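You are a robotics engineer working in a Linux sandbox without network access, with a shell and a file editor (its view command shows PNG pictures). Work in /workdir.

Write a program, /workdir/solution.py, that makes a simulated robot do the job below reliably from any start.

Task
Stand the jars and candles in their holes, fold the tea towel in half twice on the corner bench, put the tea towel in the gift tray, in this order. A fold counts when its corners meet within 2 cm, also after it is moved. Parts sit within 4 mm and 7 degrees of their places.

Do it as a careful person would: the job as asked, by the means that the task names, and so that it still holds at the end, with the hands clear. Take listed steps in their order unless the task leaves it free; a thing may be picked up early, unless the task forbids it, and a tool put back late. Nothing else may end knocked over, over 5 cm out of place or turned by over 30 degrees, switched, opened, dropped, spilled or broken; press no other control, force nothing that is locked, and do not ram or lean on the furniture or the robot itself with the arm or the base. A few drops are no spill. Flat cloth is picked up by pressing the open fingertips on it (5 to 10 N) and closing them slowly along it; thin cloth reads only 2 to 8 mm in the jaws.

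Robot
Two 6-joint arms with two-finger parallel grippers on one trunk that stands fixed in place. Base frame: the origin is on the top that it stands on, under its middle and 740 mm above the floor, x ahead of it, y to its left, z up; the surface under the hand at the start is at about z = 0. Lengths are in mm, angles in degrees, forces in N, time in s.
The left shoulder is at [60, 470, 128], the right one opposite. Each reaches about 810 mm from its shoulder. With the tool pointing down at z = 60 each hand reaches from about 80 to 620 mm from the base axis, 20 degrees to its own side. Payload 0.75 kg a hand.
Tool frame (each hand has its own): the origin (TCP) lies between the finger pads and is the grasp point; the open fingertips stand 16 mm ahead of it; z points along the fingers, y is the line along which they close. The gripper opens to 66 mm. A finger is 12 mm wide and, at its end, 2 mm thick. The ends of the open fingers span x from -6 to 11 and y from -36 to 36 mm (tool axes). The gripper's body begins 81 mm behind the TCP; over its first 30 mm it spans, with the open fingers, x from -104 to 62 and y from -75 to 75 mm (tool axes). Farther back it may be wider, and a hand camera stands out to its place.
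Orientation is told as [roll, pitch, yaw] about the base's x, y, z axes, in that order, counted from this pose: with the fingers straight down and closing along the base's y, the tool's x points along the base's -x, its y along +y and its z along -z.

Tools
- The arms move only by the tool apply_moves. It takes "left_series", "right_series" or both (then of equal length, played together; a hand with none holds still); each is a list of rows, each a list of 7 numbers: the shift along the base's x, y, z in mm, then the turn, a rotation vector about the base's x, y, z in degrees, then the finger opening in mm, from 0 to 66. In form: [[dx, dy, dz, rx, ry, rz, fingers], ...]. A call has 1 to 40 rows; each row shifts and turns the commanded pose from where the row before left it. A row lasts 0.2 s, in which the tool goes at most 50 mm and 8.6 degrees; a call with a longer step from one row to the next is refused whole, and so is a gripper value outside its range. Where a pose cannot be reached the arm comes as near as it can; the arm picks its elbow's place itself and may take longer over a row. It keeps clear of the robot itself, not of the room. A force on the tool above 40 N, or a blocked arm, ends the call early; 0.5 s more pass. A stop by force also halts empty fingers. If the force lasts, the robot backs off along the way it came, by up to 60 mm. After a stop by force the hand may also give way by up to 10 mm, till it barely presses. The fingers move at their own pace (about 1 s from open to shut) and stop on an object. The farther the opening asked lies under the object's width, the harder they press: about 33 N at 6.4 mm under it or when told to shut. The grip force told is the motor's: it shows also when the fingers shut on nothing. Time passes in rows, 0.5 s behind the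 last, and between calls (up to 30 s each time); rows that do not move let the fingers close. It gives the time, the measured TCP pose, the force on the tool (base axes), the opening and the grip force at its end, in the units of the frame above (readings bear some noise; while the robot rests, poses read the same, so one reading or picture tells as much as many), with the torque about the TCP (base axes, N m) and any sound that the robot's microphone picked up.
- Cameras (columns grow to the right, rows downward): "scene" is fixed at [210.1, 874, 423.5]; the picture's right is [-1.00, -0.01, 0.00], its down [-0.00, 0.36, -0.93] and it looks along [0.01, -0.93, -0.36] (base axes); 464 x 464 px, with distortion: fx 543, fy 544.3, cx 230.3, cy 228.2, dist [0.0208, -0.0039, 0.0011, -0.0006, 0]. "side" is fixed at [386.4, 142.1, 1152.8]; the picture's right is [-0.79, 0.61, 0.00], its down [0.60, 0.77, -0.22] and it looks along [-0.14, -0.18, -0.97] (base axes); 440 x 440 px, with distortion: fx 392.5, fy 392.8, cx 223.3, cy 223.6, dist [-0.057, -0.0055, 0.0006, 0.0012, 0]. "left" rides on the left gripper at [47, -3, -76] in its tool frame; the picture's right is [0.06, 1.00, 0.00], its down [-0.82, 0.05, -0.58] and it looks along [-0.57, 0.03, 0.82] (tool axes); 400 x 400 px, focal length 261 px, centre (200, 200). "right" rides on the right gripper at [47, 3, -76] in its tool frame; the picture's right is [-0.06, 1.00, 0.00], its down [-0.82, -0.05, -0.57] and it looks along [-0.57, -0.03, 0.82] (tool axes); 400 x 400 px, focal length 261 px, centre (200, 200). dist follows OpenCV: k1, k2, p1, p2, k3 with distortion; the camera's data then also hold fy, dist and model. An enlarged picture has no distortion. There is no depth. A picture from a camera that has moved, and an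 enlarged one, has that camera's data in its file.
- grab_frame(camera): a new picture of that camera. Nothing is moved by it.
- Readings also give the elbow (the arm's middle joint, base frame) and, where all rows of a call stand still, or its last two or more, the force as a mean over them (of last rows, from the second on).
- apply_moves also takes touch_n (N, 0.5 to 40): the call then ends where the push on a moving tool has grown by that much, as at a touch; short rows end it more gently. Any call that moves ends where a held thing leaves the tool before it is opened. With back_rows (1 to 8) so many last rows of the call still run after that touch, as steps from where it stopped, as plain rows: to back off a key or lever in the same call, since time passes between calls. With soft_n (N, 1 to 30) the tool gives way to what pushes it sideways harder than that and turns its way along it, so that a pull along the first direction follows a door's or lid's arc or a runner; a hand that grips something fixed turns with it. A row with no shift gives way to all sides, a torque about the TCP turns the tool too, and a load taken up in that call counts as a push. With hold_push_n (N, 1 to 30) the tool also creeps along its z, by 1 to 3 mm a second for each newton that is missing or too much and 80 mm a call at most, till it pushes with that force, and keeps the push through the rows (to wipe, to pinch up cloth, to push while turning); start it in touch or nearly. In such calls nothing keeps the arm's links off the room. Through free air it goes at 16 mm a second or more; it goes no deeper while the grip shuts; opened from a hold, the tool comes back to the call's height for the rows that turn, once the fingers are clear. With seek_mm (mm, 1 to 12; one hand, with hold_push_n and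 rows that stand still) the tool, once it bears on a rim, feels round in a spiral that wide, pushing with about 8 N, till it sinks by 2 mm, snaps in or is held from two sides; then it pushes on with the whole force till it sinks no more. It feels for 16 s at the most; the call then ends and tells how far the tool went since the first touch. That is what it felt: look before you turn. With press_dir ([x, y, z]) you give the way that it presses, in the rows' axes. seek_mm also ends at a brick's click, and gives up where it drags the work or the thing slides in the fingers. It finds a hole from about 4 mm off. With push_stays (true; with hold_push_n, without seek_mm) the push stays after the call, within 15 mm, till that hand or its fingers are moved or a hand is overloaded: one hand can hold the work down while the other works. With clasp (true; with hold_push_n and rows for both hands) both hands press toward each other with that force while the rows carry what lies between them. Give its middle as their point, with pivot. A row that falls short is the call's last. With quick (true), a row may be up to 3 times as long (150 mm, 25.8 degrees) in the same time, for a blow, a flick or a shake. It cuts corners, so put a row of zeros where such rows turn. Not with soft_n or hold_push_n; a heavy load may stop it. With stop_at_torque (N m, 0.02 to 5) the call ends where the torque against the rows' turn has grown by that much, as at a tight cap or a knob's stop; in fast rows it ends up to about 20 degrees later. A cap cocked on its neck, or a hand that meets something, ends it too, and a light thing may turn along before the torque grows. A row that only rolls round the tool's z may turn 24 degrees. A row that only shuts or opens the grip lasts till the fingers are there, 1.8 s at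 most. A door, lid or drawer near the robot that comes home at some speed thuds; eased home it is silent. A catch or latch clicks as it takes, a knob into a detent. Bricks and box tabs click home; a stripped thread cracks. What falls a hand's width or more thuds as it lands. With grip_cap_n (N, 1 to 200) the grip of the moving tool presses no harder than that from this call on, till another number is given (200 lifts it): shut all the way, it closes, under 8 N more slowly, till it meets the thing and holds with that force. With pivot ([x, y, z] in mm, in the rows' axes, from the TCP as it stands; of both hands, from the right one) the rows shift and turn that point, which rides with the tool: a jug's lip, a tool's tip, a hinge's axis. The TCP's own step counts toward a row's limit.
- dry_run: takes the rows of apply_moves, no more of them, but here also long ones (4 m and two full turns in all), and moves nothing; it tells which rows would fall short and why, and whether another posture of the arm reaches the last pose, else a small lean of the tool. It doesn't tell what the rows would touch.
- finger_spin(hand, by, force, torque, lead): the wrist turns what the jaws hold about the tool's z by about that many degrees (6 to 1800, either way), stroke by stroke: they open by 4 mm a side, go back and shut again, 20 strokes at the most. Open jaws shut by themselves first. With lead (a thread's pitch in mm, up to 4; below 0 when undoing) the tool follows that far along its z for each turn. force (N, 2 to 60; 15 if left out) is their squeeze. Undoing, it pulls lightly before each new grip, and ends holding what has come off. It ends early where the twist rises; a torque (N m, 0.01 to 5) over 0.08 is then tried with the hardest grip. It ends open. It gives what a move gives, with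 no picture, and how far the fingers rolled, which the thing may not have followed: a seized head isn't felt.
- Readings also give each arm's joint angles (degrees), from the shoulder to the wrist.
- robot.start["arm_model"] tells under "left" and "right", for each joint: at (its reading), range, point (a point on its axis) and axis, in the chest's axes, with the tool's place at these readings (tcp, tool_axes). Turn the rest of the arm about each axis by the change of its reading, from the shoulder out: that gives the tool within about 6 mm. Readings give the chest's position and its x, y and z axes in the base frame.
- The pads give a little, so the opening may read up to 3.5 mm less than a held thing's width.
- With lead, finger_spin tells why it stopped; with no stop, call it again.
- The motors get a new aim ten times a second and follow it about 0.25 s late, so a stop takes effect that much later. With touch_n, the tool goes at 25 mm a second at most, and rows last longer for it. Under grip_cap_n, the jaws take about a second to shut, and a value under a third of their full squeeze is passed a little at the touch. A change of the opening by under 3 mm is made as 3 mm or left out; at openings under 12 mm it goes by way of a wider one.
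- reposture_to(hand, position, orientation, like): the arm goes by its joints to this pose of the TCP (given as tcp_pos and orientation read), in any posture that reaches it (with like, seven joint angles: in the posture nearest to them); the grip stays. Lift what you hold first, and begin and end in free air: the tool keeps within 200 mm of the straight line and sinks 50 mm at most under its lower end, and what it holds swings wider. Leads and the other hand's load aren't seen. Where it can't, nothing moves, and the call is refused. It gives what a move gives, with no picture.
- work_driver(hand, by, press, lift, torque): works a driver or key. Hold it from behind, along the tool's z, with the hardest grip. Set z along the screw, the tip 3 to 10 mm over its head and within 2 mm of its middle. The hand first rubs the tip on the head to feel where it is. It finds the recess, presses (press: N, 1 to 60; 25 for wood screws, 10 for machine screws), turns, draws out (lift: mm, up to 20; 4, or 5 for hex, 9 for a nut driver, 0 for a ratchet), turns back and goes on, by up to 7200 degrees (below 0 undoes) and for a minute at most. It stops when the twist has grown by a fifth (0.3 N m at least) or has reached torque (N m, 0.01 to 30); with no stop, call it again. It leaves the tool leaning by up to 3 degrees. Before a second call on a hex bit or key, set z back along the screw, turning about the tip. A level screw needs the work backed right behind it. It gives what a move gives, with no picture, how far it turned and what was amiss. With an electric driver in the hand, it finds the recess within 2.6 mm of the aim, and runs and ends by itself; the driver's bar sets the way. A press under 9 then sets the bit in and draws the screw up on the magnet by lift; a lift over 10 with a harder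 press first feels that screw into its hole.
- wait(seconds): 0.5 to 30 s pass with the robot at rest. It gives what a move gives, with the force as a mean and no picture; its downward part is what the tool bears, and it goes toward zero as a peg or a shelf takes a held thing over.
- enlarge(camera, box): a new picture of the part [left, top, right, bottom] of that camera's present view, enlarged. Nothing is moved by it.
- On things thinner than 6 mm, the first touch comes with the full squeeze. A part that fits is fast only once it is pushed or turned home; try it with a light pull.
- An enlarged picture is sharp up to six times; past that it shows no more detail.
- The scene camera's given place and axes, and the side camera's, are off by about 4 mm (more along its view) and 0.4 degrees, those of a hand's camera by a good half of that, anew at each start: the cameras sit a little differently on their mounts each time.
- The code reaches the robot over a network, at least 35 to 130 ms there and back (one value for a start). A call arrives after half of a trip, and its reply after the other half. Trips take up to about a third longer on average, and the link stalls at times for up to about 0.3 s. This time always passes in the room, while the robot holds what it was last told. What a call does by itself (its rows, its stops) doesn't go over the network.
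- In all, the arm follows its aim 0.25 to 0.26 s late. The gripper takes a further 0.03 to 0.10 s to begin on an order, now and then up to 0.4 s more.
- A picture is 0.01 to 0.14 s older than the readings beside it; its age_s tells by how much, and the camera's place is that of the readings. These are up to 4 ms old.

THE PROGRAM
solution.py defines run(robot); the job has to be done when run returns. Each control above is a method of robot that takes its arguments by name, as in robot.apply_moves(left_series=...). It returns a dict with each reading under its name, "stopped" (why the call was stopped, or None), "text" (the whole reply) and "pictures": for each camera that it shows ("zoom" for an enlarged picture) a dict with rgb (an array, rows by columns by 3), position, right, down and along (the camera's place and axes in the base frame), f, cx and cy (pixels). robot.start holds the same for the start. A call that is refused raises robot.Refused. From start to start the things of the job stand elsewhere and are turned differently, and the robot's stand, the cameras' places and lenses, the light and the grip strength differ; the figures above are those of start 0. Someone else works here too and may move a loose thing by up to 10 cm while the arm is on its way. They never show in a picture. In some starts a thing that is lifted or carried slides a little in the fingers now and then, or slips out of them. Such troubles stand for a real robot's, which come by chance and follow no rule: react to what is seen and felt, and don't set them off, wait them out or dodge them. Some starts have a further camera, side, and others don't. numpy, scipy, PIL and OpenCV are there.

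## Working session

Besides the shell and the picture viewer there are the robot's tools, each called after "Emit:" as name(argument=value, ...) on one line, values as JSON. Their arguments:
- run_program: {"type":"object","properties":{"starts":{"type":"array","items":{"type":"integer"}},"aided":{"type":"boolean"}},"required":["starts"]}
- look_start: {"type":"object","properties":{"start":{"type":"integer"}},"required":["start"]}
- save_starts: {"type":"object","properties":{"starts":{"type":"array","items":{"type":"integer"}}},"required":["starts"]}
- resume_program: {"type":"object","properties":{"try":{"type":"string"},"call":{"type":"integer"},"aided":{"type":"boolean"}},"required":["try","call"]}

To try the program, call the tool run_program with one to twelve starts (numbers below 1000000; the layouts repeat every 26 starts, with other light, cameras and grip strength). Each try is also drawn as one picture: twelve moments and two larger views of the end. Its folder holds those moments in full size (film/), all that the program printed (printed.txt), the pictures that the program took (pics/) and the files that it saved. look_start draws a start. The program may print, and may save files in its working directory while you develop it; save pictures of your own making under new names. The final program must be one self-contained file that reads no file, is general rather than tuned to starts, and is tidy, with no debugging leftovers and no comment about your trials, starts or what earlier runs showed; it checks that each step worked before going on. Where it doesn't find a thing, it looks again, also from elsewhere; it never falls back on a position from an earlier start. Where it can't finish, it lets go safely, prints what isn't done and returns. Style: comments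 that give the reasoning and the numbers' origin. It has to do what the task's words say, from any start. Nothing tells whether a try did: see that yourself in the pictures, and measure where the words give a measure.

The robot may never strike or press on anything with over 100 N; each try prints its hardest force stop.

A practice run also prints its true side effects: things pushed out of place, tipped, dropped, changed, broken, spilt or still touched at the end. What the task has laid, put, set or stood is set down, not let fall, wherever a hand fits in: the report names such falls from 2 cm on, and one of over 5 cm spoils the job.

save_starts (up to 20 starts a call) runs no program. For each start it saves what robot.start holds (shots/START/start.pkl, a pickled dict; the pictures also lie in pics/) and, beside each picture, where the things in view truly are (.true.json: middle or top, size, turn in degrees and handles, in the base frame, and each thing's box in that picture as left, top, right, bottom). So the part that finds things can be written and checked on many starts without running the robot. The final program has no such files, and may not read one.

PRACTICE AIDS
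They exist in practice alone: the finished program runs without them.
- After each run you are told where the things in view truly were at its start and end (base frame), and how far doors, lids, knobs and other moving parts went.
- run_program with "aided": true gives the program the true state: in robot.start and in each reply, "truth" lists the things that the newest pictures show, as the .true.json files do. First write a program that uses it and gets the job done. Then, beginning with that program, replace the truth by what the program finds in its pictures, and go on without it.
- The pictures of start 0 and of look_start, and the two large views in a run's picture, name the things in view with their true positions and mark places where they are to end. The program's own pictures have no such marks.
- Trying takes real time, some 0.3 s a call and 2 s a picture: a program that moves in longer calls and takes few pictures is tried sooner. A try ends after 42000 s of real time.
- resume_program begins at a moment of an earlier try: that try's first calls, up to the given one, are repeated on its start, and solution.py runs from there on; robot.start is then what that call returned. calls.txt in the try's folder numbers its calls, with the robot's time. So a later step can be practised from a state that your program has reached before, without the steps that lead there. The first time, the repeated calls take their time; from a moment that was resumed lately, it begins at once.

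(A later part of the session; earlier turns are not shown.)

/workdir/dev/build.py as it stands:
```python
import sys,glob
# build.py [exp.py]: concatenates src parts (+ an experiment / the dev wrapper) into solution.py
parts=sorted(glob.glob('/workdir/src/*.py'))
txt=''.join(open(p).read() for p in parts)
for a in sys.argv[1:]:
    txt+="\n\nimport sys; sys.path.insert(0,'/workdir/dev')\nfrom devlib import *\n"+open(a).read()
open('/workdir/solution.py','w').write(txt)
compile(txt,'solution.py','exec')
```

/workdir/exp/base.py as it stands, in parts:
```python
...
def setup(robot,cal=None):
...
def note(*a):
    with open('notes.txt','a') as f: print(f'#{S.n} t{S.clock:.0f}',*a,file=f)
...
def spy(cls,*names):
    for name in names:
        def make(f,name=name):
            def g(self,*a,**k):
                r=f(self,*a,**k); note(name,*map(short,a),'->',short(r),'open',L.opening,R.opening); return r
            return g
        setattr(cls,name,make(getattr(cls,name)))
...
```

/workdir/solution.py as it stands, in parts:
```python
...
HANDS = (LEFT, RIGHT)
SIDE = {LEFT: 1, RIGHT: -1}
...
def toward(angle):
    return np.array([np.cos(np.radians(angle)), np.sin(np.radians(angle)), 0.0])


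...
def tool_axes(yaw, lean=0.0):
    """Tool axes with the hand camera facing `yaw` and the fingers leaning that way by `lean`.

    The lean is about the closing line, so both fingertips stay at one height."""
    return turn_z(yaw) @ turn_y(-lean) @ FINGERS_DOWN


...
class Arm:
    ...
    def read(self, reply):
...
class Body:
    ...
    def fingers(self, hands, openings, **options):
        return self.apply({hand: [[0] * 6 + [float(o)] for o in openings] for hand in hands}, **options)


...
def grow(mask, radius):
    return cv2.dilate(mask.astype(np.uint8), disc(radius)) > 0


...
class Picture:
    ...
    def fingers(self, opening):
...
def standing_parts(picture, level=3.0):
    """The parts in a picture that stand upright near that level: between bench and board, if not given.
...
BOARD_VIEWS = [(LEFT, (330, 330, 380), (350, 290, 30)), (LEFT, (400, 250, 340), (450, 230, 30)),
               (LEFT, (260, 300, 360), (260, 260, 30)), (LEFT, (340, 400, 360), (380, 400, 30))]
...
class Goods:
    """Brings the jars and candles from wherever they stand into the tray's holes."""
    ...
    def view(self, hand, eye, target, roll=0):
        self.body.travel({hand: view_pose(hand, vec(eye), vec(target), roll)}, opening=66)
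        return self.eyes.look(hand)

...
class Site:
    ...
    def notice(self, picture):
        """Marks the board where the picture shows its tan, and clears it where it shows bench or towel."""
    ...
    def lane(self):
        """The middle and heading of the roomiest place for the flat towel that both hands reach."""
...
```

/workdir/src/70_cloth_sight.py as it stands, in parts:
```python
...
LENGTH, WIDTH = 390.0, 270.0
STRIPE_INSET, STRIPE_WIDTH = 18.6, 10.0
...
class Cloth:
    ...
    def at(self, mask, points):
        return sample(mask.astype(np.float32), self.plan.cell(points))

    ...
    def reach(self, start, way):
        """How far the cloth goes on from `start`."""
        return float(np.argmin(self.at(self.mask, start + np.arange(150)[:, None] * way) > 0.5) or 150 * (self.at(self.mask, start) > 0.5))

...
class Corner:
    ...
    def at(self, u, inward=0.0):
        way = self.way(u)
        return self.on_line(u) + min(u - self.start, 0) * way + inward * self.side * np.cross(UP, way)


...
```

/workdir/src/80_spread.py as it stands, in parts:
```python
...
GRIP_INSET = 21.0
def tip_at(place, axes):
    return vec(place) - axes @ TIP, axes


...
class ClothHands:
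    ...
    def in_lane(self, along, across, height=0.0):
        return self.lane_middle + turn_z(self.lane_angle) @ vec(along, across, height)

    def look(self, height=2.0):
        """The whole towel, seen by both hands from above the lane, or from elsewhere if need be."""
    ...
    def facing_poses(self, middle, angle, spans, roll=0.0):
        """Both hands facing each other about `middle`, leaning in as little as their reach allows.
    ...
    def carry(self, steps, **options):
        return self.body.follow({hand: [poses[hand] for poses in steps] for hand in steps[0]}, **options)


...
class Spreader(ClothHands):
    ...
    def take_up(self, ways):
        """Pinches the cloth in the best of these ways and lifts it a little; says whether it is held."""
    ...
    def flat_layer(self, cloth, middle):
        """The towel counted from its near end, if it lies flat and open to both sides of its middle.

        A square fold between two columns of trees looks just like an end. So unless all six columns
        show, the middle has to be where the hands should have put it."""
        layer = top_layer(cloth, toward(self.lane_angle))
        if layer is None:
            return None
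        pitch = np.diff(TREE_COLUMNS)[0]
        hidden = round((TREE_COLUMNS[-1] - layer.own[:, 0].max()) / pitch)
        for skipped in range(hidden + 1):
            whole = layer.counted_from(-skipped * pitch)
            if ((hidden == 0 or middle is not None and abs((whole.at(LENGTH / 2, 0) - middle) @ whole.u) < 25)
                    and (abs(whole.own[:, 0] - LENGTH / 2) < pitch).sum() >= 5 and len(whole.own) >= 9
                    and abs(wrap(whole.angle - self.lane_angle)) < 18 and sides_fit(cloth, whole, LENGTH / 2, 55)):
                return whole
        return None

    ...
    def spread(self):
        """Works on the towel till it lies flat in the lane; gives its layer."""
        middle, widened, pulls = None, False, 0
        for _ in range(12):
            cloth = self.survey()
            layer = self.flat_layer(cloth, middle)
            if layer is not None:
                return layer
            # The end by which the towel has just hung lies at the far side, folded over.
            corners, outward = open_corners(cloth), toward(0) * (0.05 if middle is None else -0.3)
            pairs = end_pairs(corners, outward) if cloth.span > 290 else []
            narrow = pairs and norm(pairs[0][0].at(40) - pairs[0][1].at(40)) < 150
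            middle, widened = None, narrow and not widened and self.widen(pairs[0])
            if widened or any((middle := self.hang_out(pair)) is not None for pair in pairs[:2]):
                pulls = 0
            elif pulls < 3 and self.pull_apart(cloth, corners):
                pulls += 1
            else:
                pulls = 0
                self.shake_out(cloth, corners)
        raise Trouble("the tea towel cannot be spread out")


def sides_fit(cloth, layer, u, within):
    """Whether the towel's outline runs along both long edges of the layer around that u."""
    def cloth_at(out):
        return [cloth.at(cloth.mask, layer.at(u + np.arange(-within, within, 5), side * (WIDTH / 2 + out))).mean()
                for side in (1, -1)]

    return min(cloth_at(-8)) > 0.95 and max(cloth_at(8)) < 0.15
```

```bash
cd /workdir; tail -22 runs/048_start2/solution.py | cut -c1-260; echo; sed -n '/^def run/,$p' runs/056_start2/solution.py | cut -c1-260; echo;  sed -n '/^def run/,$p' runs/055_start2/solution.py | cut -c1-260; grep -h gaps runs/0{48,49,50,52,54,55,56}_start2/printed.txt | head -20
```

```text
    if st: b.fingers(HANDS,[0,0])
    print('ridge',L.opening,R.opening,st and st[:20]); return (P[LEFT]+P[RIGHT])/2,a,norm(P[LEFT]-P[RIGHT])/2
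def duo2(mid,angle,hw,roll=0,least=15):
    for lean in range(least,80,3):
        out={}
        for h in HANDS:
            A=turn(-roll*toward(angle+90))@tool_axes(angle-90*SIDE[h],lean); p=vec(mid)+SIDE[h]*hw*toward(angle+90); out[h]=(p-A@TIP,A)
        if min(joint_margin(h,*out[h]) for h in HANDS)>2: return out
    print('reach',mid); return out
def duogo(keys,hw,least=15,**k):
    P=[duo2(m,a,hw,r,least) for m,a,r in keys]; return b.follow({h:[p[h] for p in P] for h in HANDS},**k)


import sys; sys.path.insert(0,'/workdir/dev')
from devlib import *
def run(robot):
    setup(robot,'010_start2'); C=corners(); y0=55
    n=unit(vec((C[1]-C[2])[:2],0)); d=np.cross(n,UP); m=vec(((C[1]+C[2])/2)[:2],0)-OFF+195*d
    mid,a,hw=ridge({LEFT:m+113*n,RIGHT:m-113*n}); print('draw',(corners()-C)@d,[(tip(h)-m)@d for h in HANDS])
    duogo([(mid+60*UP,a,0),((330,y0,140),0,0),((330,y0,215),0,0),((400,y0,215),0,0)],hw,speed=110,rest=4); S.zoomat('scene',(400,y0,110),130); S.towel(); print(tip(LEFT),tip(RIGHT))
    duogo([((420,y0,180),0,0),((385,y0,145),0,0),((310,y0,80),0,0),((255,y0,35),0,-10),((215,y0,14),0,-25)],hw,speed=100,rest=2)
    b.fingers(HANDS,[24]); duogo([((195,y0,40),0,-25),((195,y0,100),0,0)],hw,speed=100); snap(); gaps()

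def run(robot):
    setup(robot,'010_start2'); b.park(); C=corners()
    l,r=flat(C[0]+C[1])/2,flat(C[2]+C[3])/2; n=unit(l-r); d=np.cross(n,UP); m=(l+r)/2-95*d; v=60*d+100*n; da=90-heading(d)
    drags({h:[m+(vec(310,50,0)-m)*t+SIDE[h]*turn_z(da*t)@v for t in np.linspace(0,1,7)] for h in HANDS},step=10); snap(); gaps()
    C=corners(); l,r=flat(C[0]+C[1])/2,flat(C[2]+C[3])/2; n=unit(l-r); d=np.cross(n,UP); hw=72; who={LEFT:(1,180,24),RIGHT:(-1,0,24)}
    mid=(l+r)/2-OFF-(22+hw)*d; a=heading(d); ridge2(mid,a,hw,who); y=50; z=lambda p:S.zoomat('scene',p,75); z(tip(LEFT)+20*UP)
    holdgo([(mid+50*UP,a,0),((mid[0],y,110),90,0),((340,y,155),90,0),((355,y,155),90,0)],hw,who,speed=100,rest=4); S.towel(); z((355,y+90,100))
    for s,zz,r in ((24,123,0),(0,100,0),(-52,55,0),(-90,27,-10),(-113,16,-25),(-135,12,-45)):
        holdgo([((340+s,y,zz),90,r)],hw,who,speed=80); z((320+s/2,y+90,45)); S.towel()
    b.fingers(HANDS,[24]); z((260,y+90,45)); holdgo([((180,y,40),90,-45),((180,y,100),90,0)],hw,who); z((260,y+90,45)); gaps(); S.towel()

def run(robot):
    setup(robot,'010_start2'); b.park()
    view(LEFT,(470,40,75),(385,15,10),0,points=[vec(385,10,10)],margin=85); print(L.place); b.park([LEFT])
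    view(RIGHT,(110,-20,75),(200,15,10),0,points=[vec(200,10,10)],margin=85)
gaps [14, 18, 275, 276, 290, 261]
gaps [20, 27, 273, 277, 297, 253]
gaps [29, 33, 272, 274, 302, 244]
gaps [21, 25, 273, 273, 294, 252]
gaps [21, 27, 273, 275, 295, 252]
gaps [21, 27, 273, 275, 295, 252]
gaps [26, 35, 62, 3, 29, 38]
gaps [7, 9, 267, 267, 272, 263]
clear 1 clear 1 gaps [131, 105, 20, 102, 124, 112]
```

```bash
cd /workdir; tail -c +15950 exp/common.py | cut -c1-300; cat runs/083_start2/printed.txt | cut -c1-250; sed -n 1,60p dev/devlib.py | cut -c1-220
```

```text
b.fingers([h],[0,0])
    print('sweep',b.arm[h].opening,tip(h),st and st[:20]); return yaw
def spade(head,elev,spin):
    # fingers point toward `head`, down by elev; spin 0: tool x level, to the left of head
    f=toward(head); z=np.cos(np.radians(elev))*f-np.sin(np.radians(elev))*UP; x=np.cross(UP,f); return turn(z*spin)@np.c_[x,np.cross(z,x),z]
def flap(p0,p1,d,along=19,depth=8,op=44,over=0,z=None):
    h=LEFT; n0=np.cross(d,UP); hd=heading(-d); A=spade(hd,45,0); low=vec(TIP[0],-np.sign(A[2,1])*(op/2+2),16)
    g=p0-OFF+along*n0-depth*d; P=lambda back,zz:(g+back*d+zz*UP-A@low,A)
    b.travel({h:P(55,50)},opening=op,height=100); b.follow({h:[P(55,12)]},speed=100); b.follow({h:[P(55,-1)]},speed=40,bearing=True)
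    b.fingers([h],[op]*2,hold_push_n=2,press_dir=[0,0,-1]); b.shift({h:flat(P(0,0)[0]-b.arm[h].place)},rows=8,hold_push_n=2,press_dir=[0,0,-1]); z(g)
    y=A[:,1]*np.sign(A[2,1]); b.follow({h:[(g+5*UP-A@low,A)]},speed=60,rest=0)
    b.apply({h:[vec(-y*op/8,0,0,0,op*k/4).tolist() for k in (3,2,1,0)]+[[0]*7]}); print('scoop',b.arm[h].opening,tip(h)); z(g)
    c=corners()[1]; ct=b.arm[h].axes.T@(c-OFF-b.arm[h].place); print('corner in tool',ct); ct=vec(TIP[0]-along,0,8)
    n=unit(p1-p0); m=(p0+p1)/2-OFF; r=norm(p1-p0)/2; path=[]
    sg=np.sign(np.cross(A[:,2],-A[:,0])[2])
    for t in np.linspace(0,1,9)[1:]:
        B=spade(hd+59*t,45,sg*180*t); q=m+(-np.cos(np.pi*t)*r+over*t)*n+(.95*r*np.sin(np.pi*t)+12+8*t)*UP; path.append((q-B@ct,B))
        if joint_margin(h,*path[-1])<0: print('margin',t,joints(h,*path[-1]))
    b.follow({h:path[:4]},speed=100); z(m+50*UP); b.follow({h:path[4:]},speed=100); z(m+50*UP); S.towel()
    b.fingers([h],[24]); B=path[-1][1]; f=unit(flat(B[:,2])); b.follow({h:[(b.arm[h].place-35*f+8*UP,B),(b.arm[h].place-45*f+70*UP,B)]},speed=60); z(m+50*UP)
def flap2(p0,p1,K0,d,u=25,depth=18,op=30,over=0,z=None,h=LEFT,zs=-1):
    n0=np.cross(d,UP); s=unit(K0-p0); f=np.cross(UP,s); h0=heading(f); h1=heading(n0); g=p0-OFF+u*s
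    side=min((90,-90),key=lambda k:abs(wrap((h0+h1)/2+k-heading(g-SHOULDER[h]))))
    up45=(f+UP)/2**.5; P=lambda a,zz,o=op:hold1(h,g+a*f+zz*UP+up45*(o/2+2),f,-45,h0+side)
    b.travel({h:P(-15,50)},opening=op,height=100); b.follow({h:[P(-15,zs+13)]},speed=100); b.follow({h:[P(-15,zs)]},speed=40,bearing=True)
    b.fingers([h],[op]*2,hold_push_n=2,press_dir=[0,0,-1]); b.shift({h:flat(P(depth,0)[0]-b.arm[h].place)},rows=6,hold_push_n=2,press_dir=[0,0,-1]); z(g)
    b.follow({h:[P(depth,zs+4)]},speed=60,rest=0,bearing=True)
    b.apply({h:[vec(-up45*op/6,0,0,0,op*k/3).tolist() for k in (2,1,0)]+[[0]*7]},bearing=True); print('scoop',b.arm[h].opening,tip(h)); z(g)
    a=flat(tip(h)); e_=p1-OFF-u*d+(over-depth)*n0; m=(a+e_)/2; r=(e_-a)/2; path=[]
    for t in np.linspace(0,1,9)[1:]:
        hd=h0+wrap(h1-h0)*t; path.append(hold1(h,m-np.cos(np.pi*t)*r+(.9*norm(r)*np.sin(np.pi*t)+5+9*t)*UP,toward(hd),-45+75*t,hd+side))
    b.follow({h:path[:4]},speed=100); z(m+50*UP); b.follow({h:path[4:]},speed=100); z(m+50*UP); S.towel()
    b.fingers([h],[24]); B=path[-1][1]; b.follow({h:[hold1(h,e_+25*n0+16*UP,n0,20,h1+side),hold1(h,e_+35*n0+70*UP,n0,0,h1+side)]},speed=60); z(m+50*UP)
def page(p0,p1,K0,d,u=25,op=50,z=None,h=LEFT,zt=24,elev=45):
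    s=unit(K0-p0); f=np.cross(UP,s); n=unit(p1-p0); hd=heading(f+n); g=p0-OFF+u*s; f=toward(hd)
    side=min((90,-90),key=lambda k:abs(wrap(hd+k-heading(g-SHOULDER[h]))))
    def P(q,zz,el=elev):
        upv=np.sin(np.radians(el))*f+np.cos(np.radians(el))*UP; return hold1(h,q+zz*UP+upv*(op/2+2),f,el-90,hd+side)
    b.travel({h:P(g-15*f,50)},opening=op,height=100); b.follow({h:[P(g-15*f,12)]},speed=100); b.follow({h:[P(g-15*f,1)]},speed=40,bearing=True)
    a=p0-OFF; L_=norm(p1-p0)
    b.follow({h:[P(g+10*f,1),P(a+40*n,zt+6),P(a+65*n,zt+6)]},speed=60,bearing=True); z(g+30*n)
    for k,zz in ((.55,zt),(.7,zt-3),(.85,zt-6),(1.12,zt-8)):
        b.follow({h:[P(a+k*L_*n,zz)]},speed=70); z((p0+p1)/2+20*UP)
    b.move(h,b.arm[h].place+60*UP)
def both_views(x0,y0):
    b.travel({h:looking_at(h,vec(x0-60,y0+SIDE[h]*130,380),vec(x0+60,y0+SIDE[h]*70,0),180-15*SIDE[h]) for h in HANDS},opening=66,height=150)
    return [e.look(h) for h in HANDS]
def rail(h,p,d,roll,lean,op=0,flip=False):
    # fingertip (the lower one if op) at p; d: along the fold line, to the left; roll<0: fingers point toward the far side
    A=turn(roll*d)@tool_axes(heading(d)+(180 if (h==LEFT)!=flip else 0),-lean if flip else lean); lo=-np.sign(A[2,1]) if op else 0
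    out=(vec(p)-A@vec(3.7,lo*(op/2+1),16),A)
    if joint_margin(h,*out)<-4: print('reach',h[0],p,joints(h,*out))
    return out
def startno(): return int(os.getcwd().split('start')[-1])
def top(at,h=LEFT,z=400,tag='top',half=None):
    S.tag=tag; at=flat(at); b.park([OTHER[h]],opening=66); b.travel({h:view_pose(h,at+vec(-50,40*SIDE[h],z),at,0)},opening=66); p=e.look(h) if half is None else e.look(h,at,half); S.tag=''; return p
def tc(): return S.corners()
def press_axes(h,pts,close):
    # closing line along each heading in `close`, one per point
    best=None
    for flip in (90,-90):
        for lean in range(-30,31,10):
            As=[tool_axes(c+flip,lean) for c in close]; m=min(joint_margin(h,*at_tip(p,A,z)) for p,A in zip(pts,As) for z in (0,60))
            sc=20*min(m-3,0)-.5*abs(lean)-.1*abs(wrap(close[0]+flip-heading(pts[0]-SHOULDER[h])))
            if best is None or sc>best[0]: best=(sc,As)
    return best[1]
sweep [(6.5, array([175.2, -24.6,   4.7]))] None
clear 5.886519901672457
reach l [212.3 125.2   3. ] [  85.2   10.8  145.2 -117.    44.7   81.3]
reach l [212.3 125.2   5. ] [  84.8   10.1  145.1 -116.3   42.4   81. ]
reach l [212.3 125.2   5. ] [  83.8    9.4  144.8 -115.7   38.9   80.7]
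reach l [212.3 125.2   5. ] [  82.9    8.7  144.6 -114.9   35.4   80.2]
reach l [212.3 125.2   5. ] [  82.3    8.3  144.4 -114.2   33.2   79.9]
reach l [212.3 125.2   5. ] [  83.3    9.2  144.7 -114.6   34.1   81.5]
2.3 [216.1 124.   10.1]
   towel  [[198, 157, 37], [203, 156, 27], [455, 112, 3], [452, 120, 1]] open 0.47 top 39.0 
   towel  [[323, 142, 128], [318, 142, 119], [455, 112, 3], [452, 120, 1]] open 0.29 top 129.0 
   towel  [[430, 127, 86], [420, 128, 81], [455, 111, 3], [453, 120, 1]] open 0.23 top 87.0 
   towel  [[446, 124, 44], [440, 124, 39], [455, 111, 4], [454, 120, 1]] open 0.23 top 44.0 
   towel  [[450, 117, 51], [443, 118, 45], [454, 112, 3], [453, 121, 1]] open 0.25 top 51.0 
   towel  [[476, 119, 1], [462, 123, 7], [454, 112, 1], [454, 122, 1]] open 0.26 top 23.0 
gaps [15, 10, 22, 14, 23, 10]
# development wrapper: logs calls, truth and pictures
import pickle, json, cv2, numpy as np, time, os
np.set_printoptions(precision=1,suppress=True,linewidth=200)
class Spy:
    def __init__(s,robot,savepics=False):
        s._r=robot; s.start=robot.start; s.Refused=robot.Refused; s.truth=robot.start.get('truth'); s.n=0; s.np=0
        s.f=open('log.txt','w',buffering=1); s.clock=robot.start.get('clock',0); s.last=robot.start; s.savepics=savepics; s.tag=''
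    def log(s,*a): print(*a,file=s.f)
    def __getattr__(s,name):
        fn=getattr(s._r,name)
        def call(**kw):
            s.n+=1
            try: r=fn(**kw)
            except s.Refused as e:
                s.log(f'#{s.n} {name} REFUSED {e}'); raise
            s.truth=r.get('truth',s.truth)
            if 'clock' in r:
                s.clock=r['clock']; s.last=r
                with open('moves.pkl','ab') as f: pickle.dump((name,kw,{k:v for k,v in r.items() if k not in('pictures','text','truth')}),f)
                o={k:(len(v) if k.endswith('series') else v) for k,v in kw.items()}
                hs=[h for h in('left','right') if h+'_series' in kw] or ['left','right']
                s.log(f'#{s.n} t={s.clock} {name[:5]}',' '.join(f'{k[:6]}={v}' for k,v in o.items()),' | '.join(f"{h[0]} {r[h+'_tcp_pos']} {r[h+'_orientation']} F{r[h+'_wrist_force']} o{r[h+'_opening']} g{r[h+'_grasp_for
                extra=[l for l in r['text'].split('\n') if not l.startswith(('clock','left_','right_','chest','left joints','right joints'))]
                if extra: s.log('   TEXT',extra)
            if r.get('pictures'):
                s.np+=1; p=list(r['pictures'].values())[0]
                s.log(f'#{s.n} pic {s.np} {kw} {s.tag}')
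                pickle.dump(dict(pic={k:v for k,v in p.items() if k!='rgb'},kw=kw,tag=s.tag,call=s.n,last={k:v for k,v in s.last.items() if k not in('pictures','text','truth','arm_model')},truth=s.truth),open(f'p{s.np:03
                cv2.imwrite(f'p{s.np:03d}.png',p['rgb'][:,:,::-1])
            return r
        return call
    def thing(s,name): return [t for t in s.truth if t['name']==name]
    def corners(s): return np.array(s.thing('tea towel')[0]['own_corners'])
    def towel(s,msg=''):
        t=s.thing('tea towel')[0]; m=f"   towel {msg} {[[int(v) for v in c] for c in t['own_corners']]} open {t['lies_open']} top {t['top_z']} "+str({k:v for k,v in t.items() if k not in('name','own_corners','lies_open',
        s.log(m); print(m); return t
    def zoomat(s,cam,p,half):
        c=s.start['pictures'].get(cam) if cam in('scene','side') else None
        if c is None:
            c=s.grab_frame(camera=cam)['pictures'][cam]
            if cam in ('scene','side'): s.start['pictures'][cam]=c
        q=np.array([c['right'],c['down'],c['along']])@(np.array(p)-c['position']); u=c['f']*q[:2]/q[2]+[c['cx'],c['cy']]; r=c['f']*half/q[2]
        W=c['rgb'].shape[0]; r=min(r,W/2-1); u=np.clip(u,r,W-r)
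        return s.enlarge(camera=cam,box=[int(v) for v in(u[0]-r,u[1]-r,u[0]+r,u[1]+r)])
```

```bash
cd /workdir; python3 - <<'EOF'
s=open('src/80_spread.py').read()
a=s.index('def sides_fit(')
s=s[:a]+'''def sides_open(cloth, layer, u):
    """Whether both stripes and the hems beside them show around that u, so are not folded away."""
    us = u + np.arange(-50, 51, 5)
    return all(cloth.at(cloth.mask, layer.at(us, side * (WIDTH / 2 - 7))).mean() > 0.9
               and cloth.at(grow(cloth.red, 2), layer.at(us, side * (WIDTH / 2 - STRIPE_INSET))).mean() > 0.9
               for side in (1, -1))
'''
s=s.replace("sides_fit(cloth, whole, LENGTH / 2, 55)","sides_open(cloth, whole, LENGTH / 2)")
open('src/80_spread.py','w').write(s)
s=open('src/70_cloth_sight.py').read()
s=s.replace('''        return float(np.argmin(self.at(self.mask, start + np.arange(150)[:, None] * way) > 0.5) or 150 * (self.at(self.mask, start) > 0.5))''','''        on_cloth = self.at(self.mask, start + np.arange(0, 150, 0.5)[:, None] * way) > 0.5
        return 0.5 * np.cumprod(on_cloth).sum()''')
open('src/70_cloth_sight.py','w').write(s)
open('src/85_fold.py','w').write('''

# ---------------------------------------------------------------- folding

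class Folder(Spreader):
    """Folds the flat towel twice."""

    def fold_across(self, layer):
        """The first fold: hangs the towel from its middle line and lays it down toward the robot.

        The near half comes to lie below. It is left a little longer, so that its edge shows."""
        u, v = LENGTH / 2 + 2, WIDTH / 2 - GRIP_INSET
        if not self.take_up({hand: [(abs(lean - 15), [tip_at(layer.at(u, SIDE[hand] * v), tool_axes(layer.angle - 90 * SIDE[hand], lean))])
                                    for lean in range(3, 46, 4)] for hand in HANDS}):
            return False
        spans = {hand: (0, SIDE[hand] * (v + 1)) for hand in HANDS}
        pose = lambda along, height, roll=0: self.facing_poses(self.in_lane(along, 0, height), self.lane_angle, spans, roll)
        start = (layer.at(u, 0) - self.lane_middle) @ toward(self.lane_angle)
        self.carry([pose(start, 150), pose(start, 220), pose(135, 220)], speed=110, rest=4)
        # The fingers end tipped toward the cloth, so that the ridge in them is laid flat too.
        self.carry([pose(*key) for key in ((135, 192), (105, 165), (65, 135), (-10, 78), (-65, 35, 20), (-105, 14, 45))], speed=100)
        self.body.fingers(HANDS, [24])
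        self.carry([pose(-128, 36, 45), pose(-128, 100, 10)], speed=100)
        return True
''')
EOF
cat > exp/k2.py <<'EOF'
spy(ClothHands,'drag','pinch'); spy(Spreader,'hang_out','widen','pull_apart','shake_out','flat_layer'); spy(Folder,'fold_across')
def run(robot):
    setup(robot); t=Folder(b,e)
    p=Goods(b,e).view(*BOARD_VIEWS[0]); t.site.notice(p); t.site.loose_parts=standing_parts(p); t.lane_middle,t.lane_angle=t.site.lane()
    try:
        layer=t.spread(); note('LANE',t.lane_middle,t.lane_angle)
        t.fold_across(layer); t.look(4)
    except Trouble as x: note('TROUBLE',x); print(x)
EOF
sed -i 's/for _ in range(12):/for _ in range(7):/' src/80_spread.py
python3 dev/build.py exp/base.py exp/k2.py && python3 -c "import ast;ast.parse(open('solution.py').read())"
```

```text
(no output)
```

Emit:
run_program(starts=[5,7,10,12,15,16,19,24], aided=true)

```text
start 5: the program ran to its end; ended at 189 s after 90 calls; force stops 0; side effects: none; picture: runs/087_start5/film.png
truly, at the start (base frame, mm): gift tray middle [332.0, -246.0, 12.0], turned 50.0 degrees; jam jar middle [248.0, 337.0, 33.0], turned -123.0 degrees; jam jar middle [350.0, 320.0, 33.0], turned 88.0 degrees; jam jar middle [422.0, 322.0, 33.0], turned -49.0 degrees; beeswax candle middle [256.0, 276.0, 41.0], turned -90.0 degrees; beeswax candle middle [337.0, 268.0, 41.0], turned 77.0 degrees; beeswax candle middle [423.0, 258.0, 41.0], turned 64.0 degrees; tea towel middle [371.0, -17.0, 23.0], its own corners [[382.0, 89.0, 2.0], [315.0, -38.0, 1.0], [377.0, -139.0, 25.0], [457.0, 47.0, 1.0]], 22% lying open; corner bench top [300.0, -22.0, 0.0], turned -90.0 degrees; gift tray top [376.0, -283.0, 6.0], turned 50.0 degrees; plywood goods board middle [330.0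, 312.0, 5.0], turned -90.0 degrees; green t-shirt middle [379.0, 510.0, 35.0], its own corners (two of the hem, then the upper outer ends) [[281.0, 488.0, 2.0], [371.0, 475.0, 1.0], [450.0, 439.0, 1.0], [344.0, 608.0, 1.0]], the middle of its top edge [476.0, 549.0, 8.0], 22% lying open
truly, at the end (base frame, mm): gift tray middle [332.0, -246.0, 12.0], turned 50.0 degrees; jam jar middle [248.0, 337.0, 33.0], turned -123.0 degrees; jam jar middle [350.0, 320.0, 33.0], turned 88.0 degrees; jam jar middle [422.0, 322.0, 33.0], turned -49.0 degrees; beeswax candle middle [256.0, 276.0, 41.0], turned -90.0 degrees; beeswax candle middle [337.0, 268.0, 41.0], turned 77.0 degrees; beeswax candle middle [423.0, 258.0, 41.0], turned 64.0 degrees; tea towel middle [306.0, 84.0, 3.0], its own corners [[399.0, 229.0, 1.0], [394.0, 212.0, 1.0], [385.0, -64.0, 1.0], [408.0, -42.0, 1.0]], 52% lying open; corner bench top [300.0, -22.0, 0.0], turned -90.0 degrees; gift tray top [376.0, -283.0, 6.0], turned 50.0 degrees; plywood goods board middle [330.0, 312.0, 5.0], turned -90.0 degrees; green t-shirt middle [379.0, 510.0, 35.0], its own corners (two of the hem, then the upper outer ends) [[281.0, 488.0, 2.0], [371.0, 475.0, 1.0], [450.0, 439.0, 1.0], [344.0, 608.0, 1.0]], the middle of its top edge [476.0, 549.0, 8.0], 22% lying open

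start 7: the program crashed; ended at 162 s after 74 calls; force stops 0; side effects: tea towel is still touched; picture: runs/087_start7/film.png
truly, at the start (base frame, mm): gift tray middle [410.0, -368.0, 12.0], turned -85.0 degrees; jam jar middle [321.0, 388.0, 33.0], turned -86.0 degrees; jam jar middle [395.0, 393.0, 33.0], turned -86.0 degrees; jam jar middle [456.0, 390.0, 33.0], turned 130.0 degrees; beeswax candle middle [326.0, 320.0, 41.0], turned -86.0 degrees; beeswax candle middle [392.0, 311.0, 41.0], turned -76.0 degrees; beeswax candle middle [473.0, 330.0, 41.0], turned -86.0 degrees; tea towel middle [447.0, 113.0, 21.0], its own corners [[483.0, 220.0, 1.0], [398.0, 104.0, 1.0], [431.0, -8.0, 1.0], [537.0, 188.0, 2.0]], 19% lying open; corner bench top [350.0, 28.0, 0.0], turned -90.0 degrees; gift tray top [353.0, -373.0, 6.0], turned -85.0 degrees; plywood goods board middle [397.0, 361.0, 5.0], turned -86.0 degrees; green t-shirt middle [428.0, 560.0, 35.0], its own corners (two of the hem, then the upper outer ends) [[331.0, 539.0, 2.0], [421.0, 525.0, 1.0], [500.0, 489.0, 1.0], [394.0, 658.0, 1.0]], the middle of its top edge [526.0, 599.0, 8.0], 22% lying open
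truly, at the end (base frame, mm): gift tray middle [410.0, -368.0, 12.0], turned -85.0 degrees; jam jar middle [321.0, 388.0, 33.0], turned -86.0 degrees; jam jar middle [395.0, 393.0, 33.0], turned -86.0 degrees; jam jar middle [456.0, 390.0, 33.0], turned 130.0 degrees; beeswax candle middle [326.0, 320.0, 41.0], turned -86.0 degrees; beeswax candle middle [392.0, 311.0, 41.0], turned -76.0 degrees; beeswax candle middle [473.0, 330.0, 41.0], turned -86.0 degrees; tea towel middle [353.0, 23.0, 7.0], its own corners [[489.0, 192.0, 5.0], [311.0, 105.0, 1.0], [188.0, -73.0, 15.0], [537.0, -80.0, 1.0]], 68% lying open; corner bench top [350.0, 28.0, 0.0], turned -90.0 degrees; gift tray top [353.0, -373.0, 6.0], turned -85.0 degrees; plywood goods board middle [397.0, 361.0, 5.0], turned -86.0 degrees
Traceback (most recent call last):
  File "solution.py", line 2098, in run
    layer=t.spread(); note('LANE',t.lane_middle,t.lane_angle)
  File "solution.py", line 2002, in spread
    self.shake_out(cloth, corners)
    ~~~~~~~~~~~~~~^^^^^^^^^^^^^^^^
  File "solution.py", line 2080, in g
    r=f(self,*a,**k); note(name,*map(short,a),'->',short(r),'open',L.opening,R.opening); return r
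  File "solution.py", line 1941, in shake_out
    place, tool_axes(heading(place - SHOULDER[LEFT]), lean)))) > 2), pose)}
                                                                     ^^^^
UnboundLocalError: cannot access local variable 'pose' where it is not associated with a value

start 10: the program ran to its end; ended at 130 s after 62 calls; force stops 0; side effects: none; picture: runs/087_start10/film.png
truly, at the start (base frame, mm): gift tray middle [358.0, -174.0, 12.0], turned 144.0 degrees; jam jar middle [310.0, 367.0, 33.0], turned -83.0 degrees; jam jar middle [384.0, 376.0, 33.0], turned -83.0 degrees; jam jar middle [458.0, 396.0, 33.0], turned 84.0 degrees; beeswax candle middle [355.0, 316.0, 41.0], turned -87.0 degrees; beeswax candle middle [416.0, 328.0, 41.0], turned 104.0 degrees; beeswax candle middle [496.0, 300.0, 41.0], turned 111.0 degrees; tea towel middle [421.0, 91.0, 24.0], its own corners [[440.0, 201.0, 1.0], [372.0, 74.0, 3.0], [413.0, -22.0, 1.0], [511.0, 130.0, 22.0]], 18% lying open; corner bench top [350.0, 28.0, 0.0], turned -90.0 degrees; gift tray top [391.0, -128.0, 6.0], turned 144.0 degrees; plywood goods board middle [388.0, 344.0, 5.0], turned -83.0 degrees
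truly, at the end (base frame, mm): gift tray middle [341.0, -185.0, 12.0], turned 150.0 degrees; jam jar middle [310.0, 367.0, 33.0], turned -83.0 degrees; jam jar middle [384.0, 376.0, 33.0], turned -83.0 degrees; jam jar middle [458.0, 396.0, 33.0], turned 84.0 degrees; beeswax candle middle [355.0, 316.0, 41.0], turned -87.0 degrees; beeswax candle middle [416.0, 328.0, 41.0], turned 104.0 degrees; beeswax candle middle [496.0, 300.0, 41.0], turned 111.0 degrees; tea towel middle [390.0, 124.0, 3.0], its own corners [[470.0, 278.0, 2.0], [205.0, 235.0, 3.0], [233.0, -34.0, 1.0], [462.0, 3.0, 1.0]], 79% lying open; corner bench top [350.0, 28.0, 0.0], turned -90.0 degrees; gift tray top [370.0, -136.0, 6.0], turned 150.0 degrees; plywood goods board middle [388.0, 344.0, 5.0], turned -83.0 degrees; green t-shirt middle [428.0, 560.0, 35.0], its own corners (two of the hem, then the upper outer ends) [[331.0, 539.0, 2.0], [421.0, 525.0, 1.0], [500.0, 489.0, 1.0], [394.0, 658.0, 1.0]], the middle of its top edge [526.0, 599.0, 8.0], 22% lying open

start 12: the program ran to its end; ended at 195 s after 88 calls; force stops 0; side effects: none; picture: runs/087_start12/film.png
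truly, at the start (base frame, mm): gift tray middle [368.0, -220.0, 12.0], turned 4.0 degrees; jam jar middle [199.0, 399.0, 33.0], turned -120.0 degrees; jam jar middle [280.0, 408.0, 33.0], turned -42.0 degrees; jam jar middle [363.0, 358.0, 33.0], turned -91.0 degrees; beeswax candle middle [222.0, 319.0, 41.0], turned -86.0 degrees; beeswax candle middle [265.0, 330.0, 41.0], turned 173.0 degrees; beeswax candle middle [333.0, 307.0, 41.0], turned 13.0 degrees; tea towel middle [311.0, 30.0, 23.0], its own corners [[326.0, 149.0, 2.0], [259.0, 16.0, 1.0], [331.0, -81.0, 25.0], [404.0, 91.0, 4.0]], 22% lying open; corner bench top [250.0, 28.0, 0.0], turned -90.0 degrees; gift tray top [371.0, -277.0, 6.0], turned 4.0 degrees; plywood goods board middle [294.0, 360.0, 5.0], turned -86.0 degrees; green t-shirt middle [328.0, 560.0, 35.0], its own corners (two of the hem, then the upper outer ends) [[231.0, 538.0, 2.0], [321.0, 525.0, 1.0], [400.0, 489.0, 1.0], [294.0, 658.0, 1.0]], the middle of its top edge [426.0, 599.0, 8.0], 22% lying open
truly, at the end (base frame, mm): gift tray middle [368.0, -220.0, 12.0], turned 4.0 degrees; jam jar middle [199.0, 399.0, 33.0], turned -120.0 degrees; jam jar middle [280.0, 408.0, 33.0], turned -42.0 degrees; jam jar middle [363.0, 358.0, 33.0], turned -91.0 degrees; beeswax candle middle [222.0, 319.0, 41.0], turned -86.0 degrees; beeswax candle middle [265.0, 330.0, 41.0], turned 173.0 degrees; beeswax candle middle [333.0, 307.0, 41.0], turned 13.0 degrees; tea towel middle [305.0, 110.0, 3.0], its own corners [[398.0, 248.0, 1.0], [375.0, 229.0, 1.0], [399.0, -30.0, 1.0], [398.0, -24.0, 12.0]], 51% lying open; corner bench top [250.0, 28.0, 0.0], turned -90.0 degrees; gift tray top [371.0, -277.0, 6.0], turned 4.0 degrees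; plywood goods board middle [294.0, 360.0, 5.0], turned -86.0 degrees; green t-shirt middle [328.0, 560.0, 35.0], its own corners (two of the hem, then the upper outer ends) [[231.0, 538.0, 2.0], [321.0, 525.0, 1.0], [400.0, 489.0, 1.0], [294.0, 658.0, 1.0]], the middle of its top edge [426.0, 599.0, 8.0], 22% lying open

start 15: the program crashed; ended at 145 s after 65 calls; force stops 0; side effects: tea towel is still touched; picture: runs/087_start15/film.png
truly, at the start (base frame, mm): gift tray middle [385.0, -463.0, 12.0], turned -112.0 degrees; jam jar middle [306.0, 294.0, 33.0], turned -90.0 degrees; jam jar middle [388.0, 305.0, 33.0], turned 83.0 degrees; jam jar middle [420.0, 224.0, 33.0], turned 87.0 degrees; beeswax candle middle [482.0, 265.0, 41.0], turned -106.0 degrees; beeswax candle middle [368.0, 247.0, 41.0], turned 40.0 degrees; beeswax candle middle [466.0, 350.0, 35.0], turned -143.0 degrees; tea towel middle [417.0, -98.0, 22.0], its own corners [[440.0, 14.0, 2.0], [373.0, -111.0, 1.0], [432.0, -214.0, 1.0], [514.0, -32.0, 1.0]], 22% lying open; corner bench top [350.0, -72.0, 0.0], turned -90.0 degrees; gift tray top [332.0, -441.0, 6.0], turned -112.0 degrees; plywood goods board middle [380.0, 262.0, 5.0], turned -90.0 degrees; green t-shirt middle [429.0, 460.0, 35.0], its own corners (two of the hem, then the upper outer ends) [[331.0, 438.0, 2.0], [421.0, 425.0, 1.0], [500.0, 389.0, 1.0], [394.0, 558.0, 1.0]], the middle of its top edge [526.0, 499.0, 8.0], 22% lying open
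truly, at the end (base frame, mm): gift tray middle [385.0, -463.0, 12.0], turned -112.0 degrees; jam jar middle [306.0, 294.0, 33.0], turned -90.0 degrees; jam jar middle [388.0, 305.0, 33.0], turned 83.0 degrees; jam jar middle [420.0, 224.0, 33.0], turned 87.0 degrees; beeswax candle middle [482.0, 265.0, 41.0], turned -106.0 degrees; beeswax candle middle [368.0, 247.0, 41.0], turned 40.0 degrees; beeswax candle middle [466.0, 350.0, 35.0], turned -143.0 degrees; tea towel middle [352.0, -29.0, 12.0], its own corners [[478.0, 123.0, 1.0], [295.0, 4.0, 2.0], [180.0, -109.0, 34.0], [511.0, -87.0, 1.0]], 52% lying open; corner bench top [350.0, -72.0, 0.0], turned -90.0 degrees; gift tray top [332.0, -441.0, 6.0], turned -112.0 degrees; plywood goods board middle [380.0, 262.0, 5.0], turned -90.0 degrees
Traceback (most recent call last):
  File "solution.py", line 2098, in run
    layer=t.spread(); note('LANE',t.lane_middle,t.lane_angle)
  File "solution.py", line 2002, in spread
    self.shake_out(cloth, corners)
    ~~~~~~~~~~~~~~^^^^^^^^^^^^^^^^
  File "solution.py", line 2080, in g
    r=f(self,*a,**k); note(name,*map(short,a),'->',short(r),'open',L.opening,R.opening); return r
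  File "solution.py", line 1941, in shake_out
    place, tool_axes(heading(place - SHOULDER[LEFT]), lean)))) > 2), pose)}
                                                                     ^^^^
UnboundLocalError: cannot access local variable 'pose' where it is not associated with a value

start 16: the program crashed; ended at 178 s after 94 calls; force stops 0; side effects: tea towel is still touched; picture: runs/087_start16/film.png
truly, at the start (base frame, mm): gift tray middle [321.0, -162.0, 12.0], turned -94.0 degrees; jam jar middle [277.0, 342.0, 33.0], turned 0.0 degrees; jam jar middle [330.0, 344.0, 33.0], turned -90.0 degrees; jam jar middle [419.0, 352.0, 33.0], turned 56.0 degrees; beeswax candle middle [288.0, 282.0, 41.0], turned -113.0 degrees; beeswax candle middle [347.0, 260.0, 41.0], turned 5.0 degrees; beeswax candle middle [461.0, 228.0, 35.0], turned 69.0 degrees; tea towel middle [380.0, -6.0, 30.0], its own corners [[411.0, 95.0, 2.0], [327.0, -15.0, 1.0], [387.0, -140.0, 25.0], [457.0, 54.0, 1.0]], 22% lying open; corner bench top [300.0, -22.0, 0.0], turned -90.0 degrees; gift tray top [264.0, -158.0, 6.0], turned -94.0 degrees; plywood goods board middle [330.0, 312.0, 5.0], turned -90.0 degrees; green t-shirt middle [379.0, 510.0, 35.0], its own corners (two of the hem, then the upper outer ends) [[281.0, 488.0, 2.0], [371.0, 475.0, 1.0], [450.0, 439.0, 1.0], [344.0, 608.0, 1.0]], the middle of its top edge [476.0, 549.0, 8.0], 22% lying open
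truly, at the end (base frame, mm): gift tray middle [321.0, -162.0, 12.0], turned -94.0 degrees; jam jar middle [277.0, 342.0, 33.0], turned 0.0 degrees; jam jar middle [330.0, 344.0, 33.0], turned -90.0 degrees; jam jar middle [419.0, 352.0, 33.0], turned 56.0 degrees; beeswax candle middle [288.0, 282.0, 41.0], turned -113.0 degrees; beeswax candle middle [347.0, 260.0, 41.0], turned 5.0 degrees; beeswax candle middle [461.0, 228.0, 35.0], turned 69.0 degrees; tea towel middle [348.0, 57.0, 12.0], its own corners [[514.0, 184.0, 3.0], [220.0, 72.0, 1.0], [196.0, -11.0, 47.0], [519.0, 17.0, 1.0]], 52% lying open; corner bench top [300.0, -22.0, 0.0], turned -90.0 degrees; gift tray top [264.0, -158.0, 6.0], turned -94.0 degrees; plywood goods board middle [330.0, 312.0, 5.0], turned -90.0 degrees
Traceback (most recent call last):
  File "solution.py", line 2098, in run
    layer=t.spread(); note('LANE',t.lane_middle,t.lane_angle)
  File "solution.py", line 2002, in spread
    self.shake_out(cloth, corners)
    ~~~~~~~~~~~~~~^^^^^^^^^^^^^^^^
  File "solution.py", line 2080, in g
    r=f(self,*a,**k); note(name,*map(short,a),'->',short(r),'open',L.opening,R.opening); return r
  File "solution.py", line 1941, in shake_out
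    place, tool_axes(heading(place - SHOULDER[LEFT]), lean)))) > 2), pose)}
                                                                     ^^^^
UnboundLocalError: cannot access local variable 'pose' where it is not associated with a value

start 19: the program crashed; ended at 173 s after 76 calls; force stops 0; side effects: tea towel is still touched; picture: runs/087_start19/film.png
truly, at the start (base frame, mm): gift tray middle [347.0, -229.0, 12.0], turned 180.0 degrees; jam jar middle [306.0, 294.0, 33.0], turned -90.0 degrees; jam jar middle [380.0, 294.0, 33.0], turned -90.0 degrees; jam jar middle [464.0, 311.0, 33.0], turned 8.0 degrees; beeswax candle middle [442.0, 234.0, 41.0], turned -165.0 degrees; beeswax candle middle [380.0, 226.0, 41.0], turned -90.0 degrees; beeswax candle middle [362.0, 172.0, 35.0], turned -15.0 degrees; tea towel middle [430.0, 12.0, 24.0], its own corners [[448.0, 119.0, 1.0], [377.0, -6.0, 1.0], [421.0, -116.0, 7.0], [485.0, 68.0, 2.0]], 21% lying open; corner bench top [350.0, -72.0, 0.0], turned -90.0 degrees; gift tray top [347.0, -172.0, 6.0], turned 180.0 degrees; plywood goods board middle [380.0, 262.0, 5.0], turned -90.0 degrees; green t-shirt middle [428.0, 460.0, 35.0], its own corners (two of the hem, then the upper outer ends) [[331.0, 439.0, 2.0], [421.0, 425.0, 1.0], [500.0, 389.0, 1.0], [394.0, 558.0, 1.0]], the middle of its top edge [526.0, 499.0, 8.0], 22% lying open
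truly, at the end (base frame, mm): gift tray middle [347.0, -229.0, 12.0], turned 180.0 degrees; jam jar middle [306.0, 294.0, 33.0], turned -90.0 degrees; jam jar middle [380.0, 294.0, 33.0], turned -90.0 degrees; jam jar middle [464.0, 311.0, 33.0], turned 8.0 degrees; beeswax candle middle [442.0, 234.0, 41.0], turned -165.0 degrees; beeswax candle middle [380.0, 226.0, 41.0], turned -90.0 degrees; beeswax candle middle [362.0, 172.0, 35.0], turned -15.0 degrees; tea towel middle [506.0, 60.0, 18.0], its own corners [[676.0, 94.0, 2.0], [511.0, 117.0, 2.0], [507.0, 121.0, 14.0], [497.0, -51.0, 3.0]], 36% lying open; corner bench top [350.0, -72.0, 0.0], turned -90.0 degrees; gift tray top [347.0, -172.0, 6.0], turned 180.0 degrees; plywood goods board middle [380.0, 262.0, 5.0], turned -90.0 degrees; green t-shirt middle [428.0, 460.0, 35.0], its own corners (two of the hem, then the upper outer ends) [[331.0, 439.0, 2.0], [421.0, 425.0, 1.0], [500.0, 389.0, 1.0], [394.0, 558.0, 1.0]], the middle of its top edge [526.0, 499.0, 8.0], 22% lying open
Traceback (most recent call last):
  File "solution.py", line 2098, in run
    layer=t.spread(); note('LANE',t.lane_middle,t.lane_angle)
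  File "solution.py", line 2002, in spread
    self.shake_out(cloth, corners)
    ~~~~~~~~~~~~~~^^^^^^^^^^^^^^^^
  File "solution.py", line 2080, in g
    r=f(self,*a,**k); note(name,*map(short,a),'->',short(r),'open',L.opening,R.opening); return r
  File "solution.py", line 1941, in shake_out
    place, tool_axes(heading(place - SHOULDER[LEFT]), lean)))) > 2), pose)}
                                                                     ^^^^
UnboundLocalError: cannot access local variable 'pose' where it is not associated with a value

start 24: the program ran to its end; ended at 136 s after 64 calls; force stops 0; side effects: none; picture: runs/087_start24/film.png
truly, at the start (base frame, mm): gift tray middle [325.0, -204.0, 12.0], turned -122.0 degrees; jam jar middle [256.0, 344.0, 33.0], turned -90.0 degrees; jam jar middle [366.0, 283.0, 33.0], turned 83.0 degrees; jam jar middle [318.0, 339.0, 33.0], turned 87.0 degrees; beeswax candle middle [253.0, 258.0, 41.0], turned -178.0 degrees; beeswax candle middle [465.0, 238.0, 35.0], turned -145.0 degrees; beeswax candle middle [296.0, 281.0, 41.0], turned -100.0 degrees; tea towel middle [357.0, 26.0, 22.0], its own corners [[370.0, 144.0, 2.0], [300.0, 11.0, 1.0], [355.0, -52.0, 1.0], [417.0, 96.0, 1.0]], 22% lying open; corner bench top [300.0, -22.0, 0.0], turned -90.0 degrees; gift tray top [277.0, -174.0, 6.0], turned -122.0 degrees; plywood goods board middle [330.0, 312.0, 5.0], turned -90.0 degrees; green t-shirt middle [379.0, 510.0, 35.0], its own corners (two of the hem, then the upper outer ends) [[281.0, 488.0, 2.0], [371.0, 475.0, 1.0], [450.0, 439.0, 1.0], [344.0, 608.0, 1.0]], the middle of its top edge [476.0, 549.0, 8.0], 22% lying open
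truly, at the end (base frame, mm): gift tray middle [325.0, -206.0, 12.0], turned -121.0 degrees; jam jar middle [256.0, 344.0, 33.0], turned -90.0 degrees; jam jar middle [366.0, 283.0, 33.0], turned 83.0 degrees; jam jar middle [318.0, 339.0, 33.0], turned 87.0 degrees; beeswax candle middle [253.0, 258.0, 41.0], turned -178.0 degrees; beeswax candle middle [465.0, 238.0, 35.0], turned -145.0 degrees; beeswax candle middle [296.0, 281.0, 41.0], turned -100.0 degrees; tea towel middle [391.0, 88.0, 4.0], its own corners [[493.0, 217.0, 1.0], [229.0, 235.0, 3.0], [209.0, -28.0, 20.0], [449.0, -41.0, 1.0]], 77% lying open; corner bench top [300.0, -22.0, 0.0], turned -90.0 degrees; gift tray top [276.0, -177.0, 6.0], turned -121.0 degrees; plywood goods board middle [330.0, 312.0, 5.0], turned -90.0 degrees; green t-shirt middle [379.0, 510.0, 35.0], its own corners (two of the hem, then the upper outer ends) [[281.0, 488.0, 2.0], [371.0, 475.0, 1.0], [450.0, 439.0, 1.0], [344.0, 608.0, 1.0]], the middle of its top edge [476.0, 549.0, 8.0], 22% lying open
```

```bash
cd /workdir/dev; python3 looks.py 087 rgb 6 270 1: all; for s in 7 10 15 16 19 24; do echo == $s; grep -v LOOK ../runs/087_start$s/notes.txt | grep -v "flat_layer.*None open" | sed 's/ open.*//; s/Cloth//' | cut -c1-130; done
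```

```text
== 7
#37 t76 drag {l:[(470,195,0)..(490,120,0)], r:[(433,11,0)..(143,-57,0)]} -> True
#37 t76 pull_apart  [C1(420,1,0)L76..C1(391,129,0)L126] -> True
#49 t103 drag {r:[(494,14,0)..(532,-73,0)]} -> True
#49 t103 widen [C1(498,123,0)L82,C-1(513,21,0)L379] -> True
#59 t128 pinch {l:[(445,142,16),], r:[(465,-78,16),]} -> False
#61 t131 hang_out [C1(496,159,0)L78,C-1(540,-74,0)L388] -> None
#61 t131 pull_apart  [C-1(540,-74,0)L388..C-1(423,150,0)L71] -> False
#66 t141 pinch {l:[(472,135,16),]} -> False
#73 t160 pinch {l:[(185,-64,16),]} -> True
== 10
#37 t78 drag {l:[(432,178,0)..(490,222,0)], r:[(421,5,0)..(143,45,0)]} -> True
#37 t78 pull_apart  [C1(447,183,0)L55..C1(394,-7,0)L51] -> True
#47 t106 pinch {l:[(423,202,16),], r:[(389,52,16),]} -> True
#52 t122 hang_out [C1(494,224,0)L103,C-1(462,36,0)L118] -> (390,132,0)
#57 t126 flat_layer  (390,132,0) -> Layer(210,107,0)a5.2n14
#57 t126 LANE [320. 132.   0.] 0.0
#57 t126 fold_across Layer(210,107,0)a5.2n14 -> False
== 15
#40 t79 drag {l:[(415,-9,0)..(490,100,0)], r:[(408,-199,0)..(150,-73,0)]} -> True
#40 t79 pull_apart  [C-1(511,-30,0)L169..C1(514,-110,0)L86] -> True
#50 t102 pinch {l:[(435,83,16),], r:[(437,-92,16),]} -> False
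#52 t106 hang_out [C1(488,99,0)L81,C-1(510,-78,0)L372] -> None
#52 t106 pull_apart  [C1(139,-79,0)L371..C-1(410,88,0)L72] -> False
#57 t118 pinch {l:[(461,78,16),]} -> False
#64 t143 pinch {l:[(175,-80,16),]} -> True
== 16
#41 t81 drag {l:[(389,76,0)..(495,164,0)]} -> True
#41 t81 pull_apart  [C1(405,77,0)L60..C-1(471,-55,0)L130] -> True
#55 t95 hang_out [C-1(355,124,0)L95,C1(349,-99,0)L127] -> None
#61 t112 drag {l:[(485,155,0)..(496,170,0)], r:[(344,-7,0)..(200,44,0)]} -> True
#61 t112 pull_apart  [C1(349,-99,0)L127..C-1(355,124,0)L95] -> True
#69 t120 hang_out [C1(501,168,0)L113,C-1(540,42,0)L395] -> None
#75 t136 drag {l:[(485,165,0)..(495,164,0)], r:[(201,3,0)..(159,21,0)]} -> True
#75 t136 pull_apart  [C1(501,168,0)L113..C1(359,-72,0)L73] -> True
#80 t143 hang_out [C1(505,165,0)L111,C-1(532,17,0)L141] -> None
#86 t162 pinch {l:[(477,146,16),]} -> False
#93 t176 pinch {l:[(192,5,16),]} -> True
== 19
#38 t76 drag {l:[(435,97,0)..(490,138,0)]} -> True
#38 t76 pull_apart  [C1(451,101,0)L51..C1(560,-9,0)L122] -> True
#49 t101 drag {l:[(480,128,0)..(490,138,0)], r:[(484,-42,0)..(205,-7,0)]} -> True
#49 t101 pull_apart  [C1(496,131,0)L76..C1(421,-121,0)L65] -> True
#54 t108 hang_out [C1(493,135,0)L74,C-1(450,-71,0)L189] -> None
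#54 t108 drag {l:[(163,36,0)..(490,138,0)], r:[(477,133,0)..(143,-39,0)]} -> False
#61 t136 drag {l:[(163,36,0)..(490,138,0)]} -> True
#61 t136 pull_apart  [C1(493,135,0)L74..C-1(181,-23,0)L74] -> True
#75 t172 pinch {l:[(504,108,16),]} -> True
== 24
#38 t80 drag {l:[(352,121,0)..(498,168,0)], r:[(377,-31,0)..(148,33,0)]} -> True
#38 t80 pull_apart  [C-1(444,95,0)L106..C1(373,-69,0)L169] -> True
#49 t110 pinch {l:[(400,158,16),], r:[(291,-4,16),]} -> True
#54 t127 hang_out [C1(474,153,0)L109,C-1(356,-40,0)L198] -> (390,89,0)
#59 t132 flat_layer  (390,89,0) -> Layer(207,104,0)a-4.8n14
#59 t132 LANE [320.  96.   0.] -6.0
#59 t132 fold_across Layer(207,104,0)a-4.8n14 -> False
```

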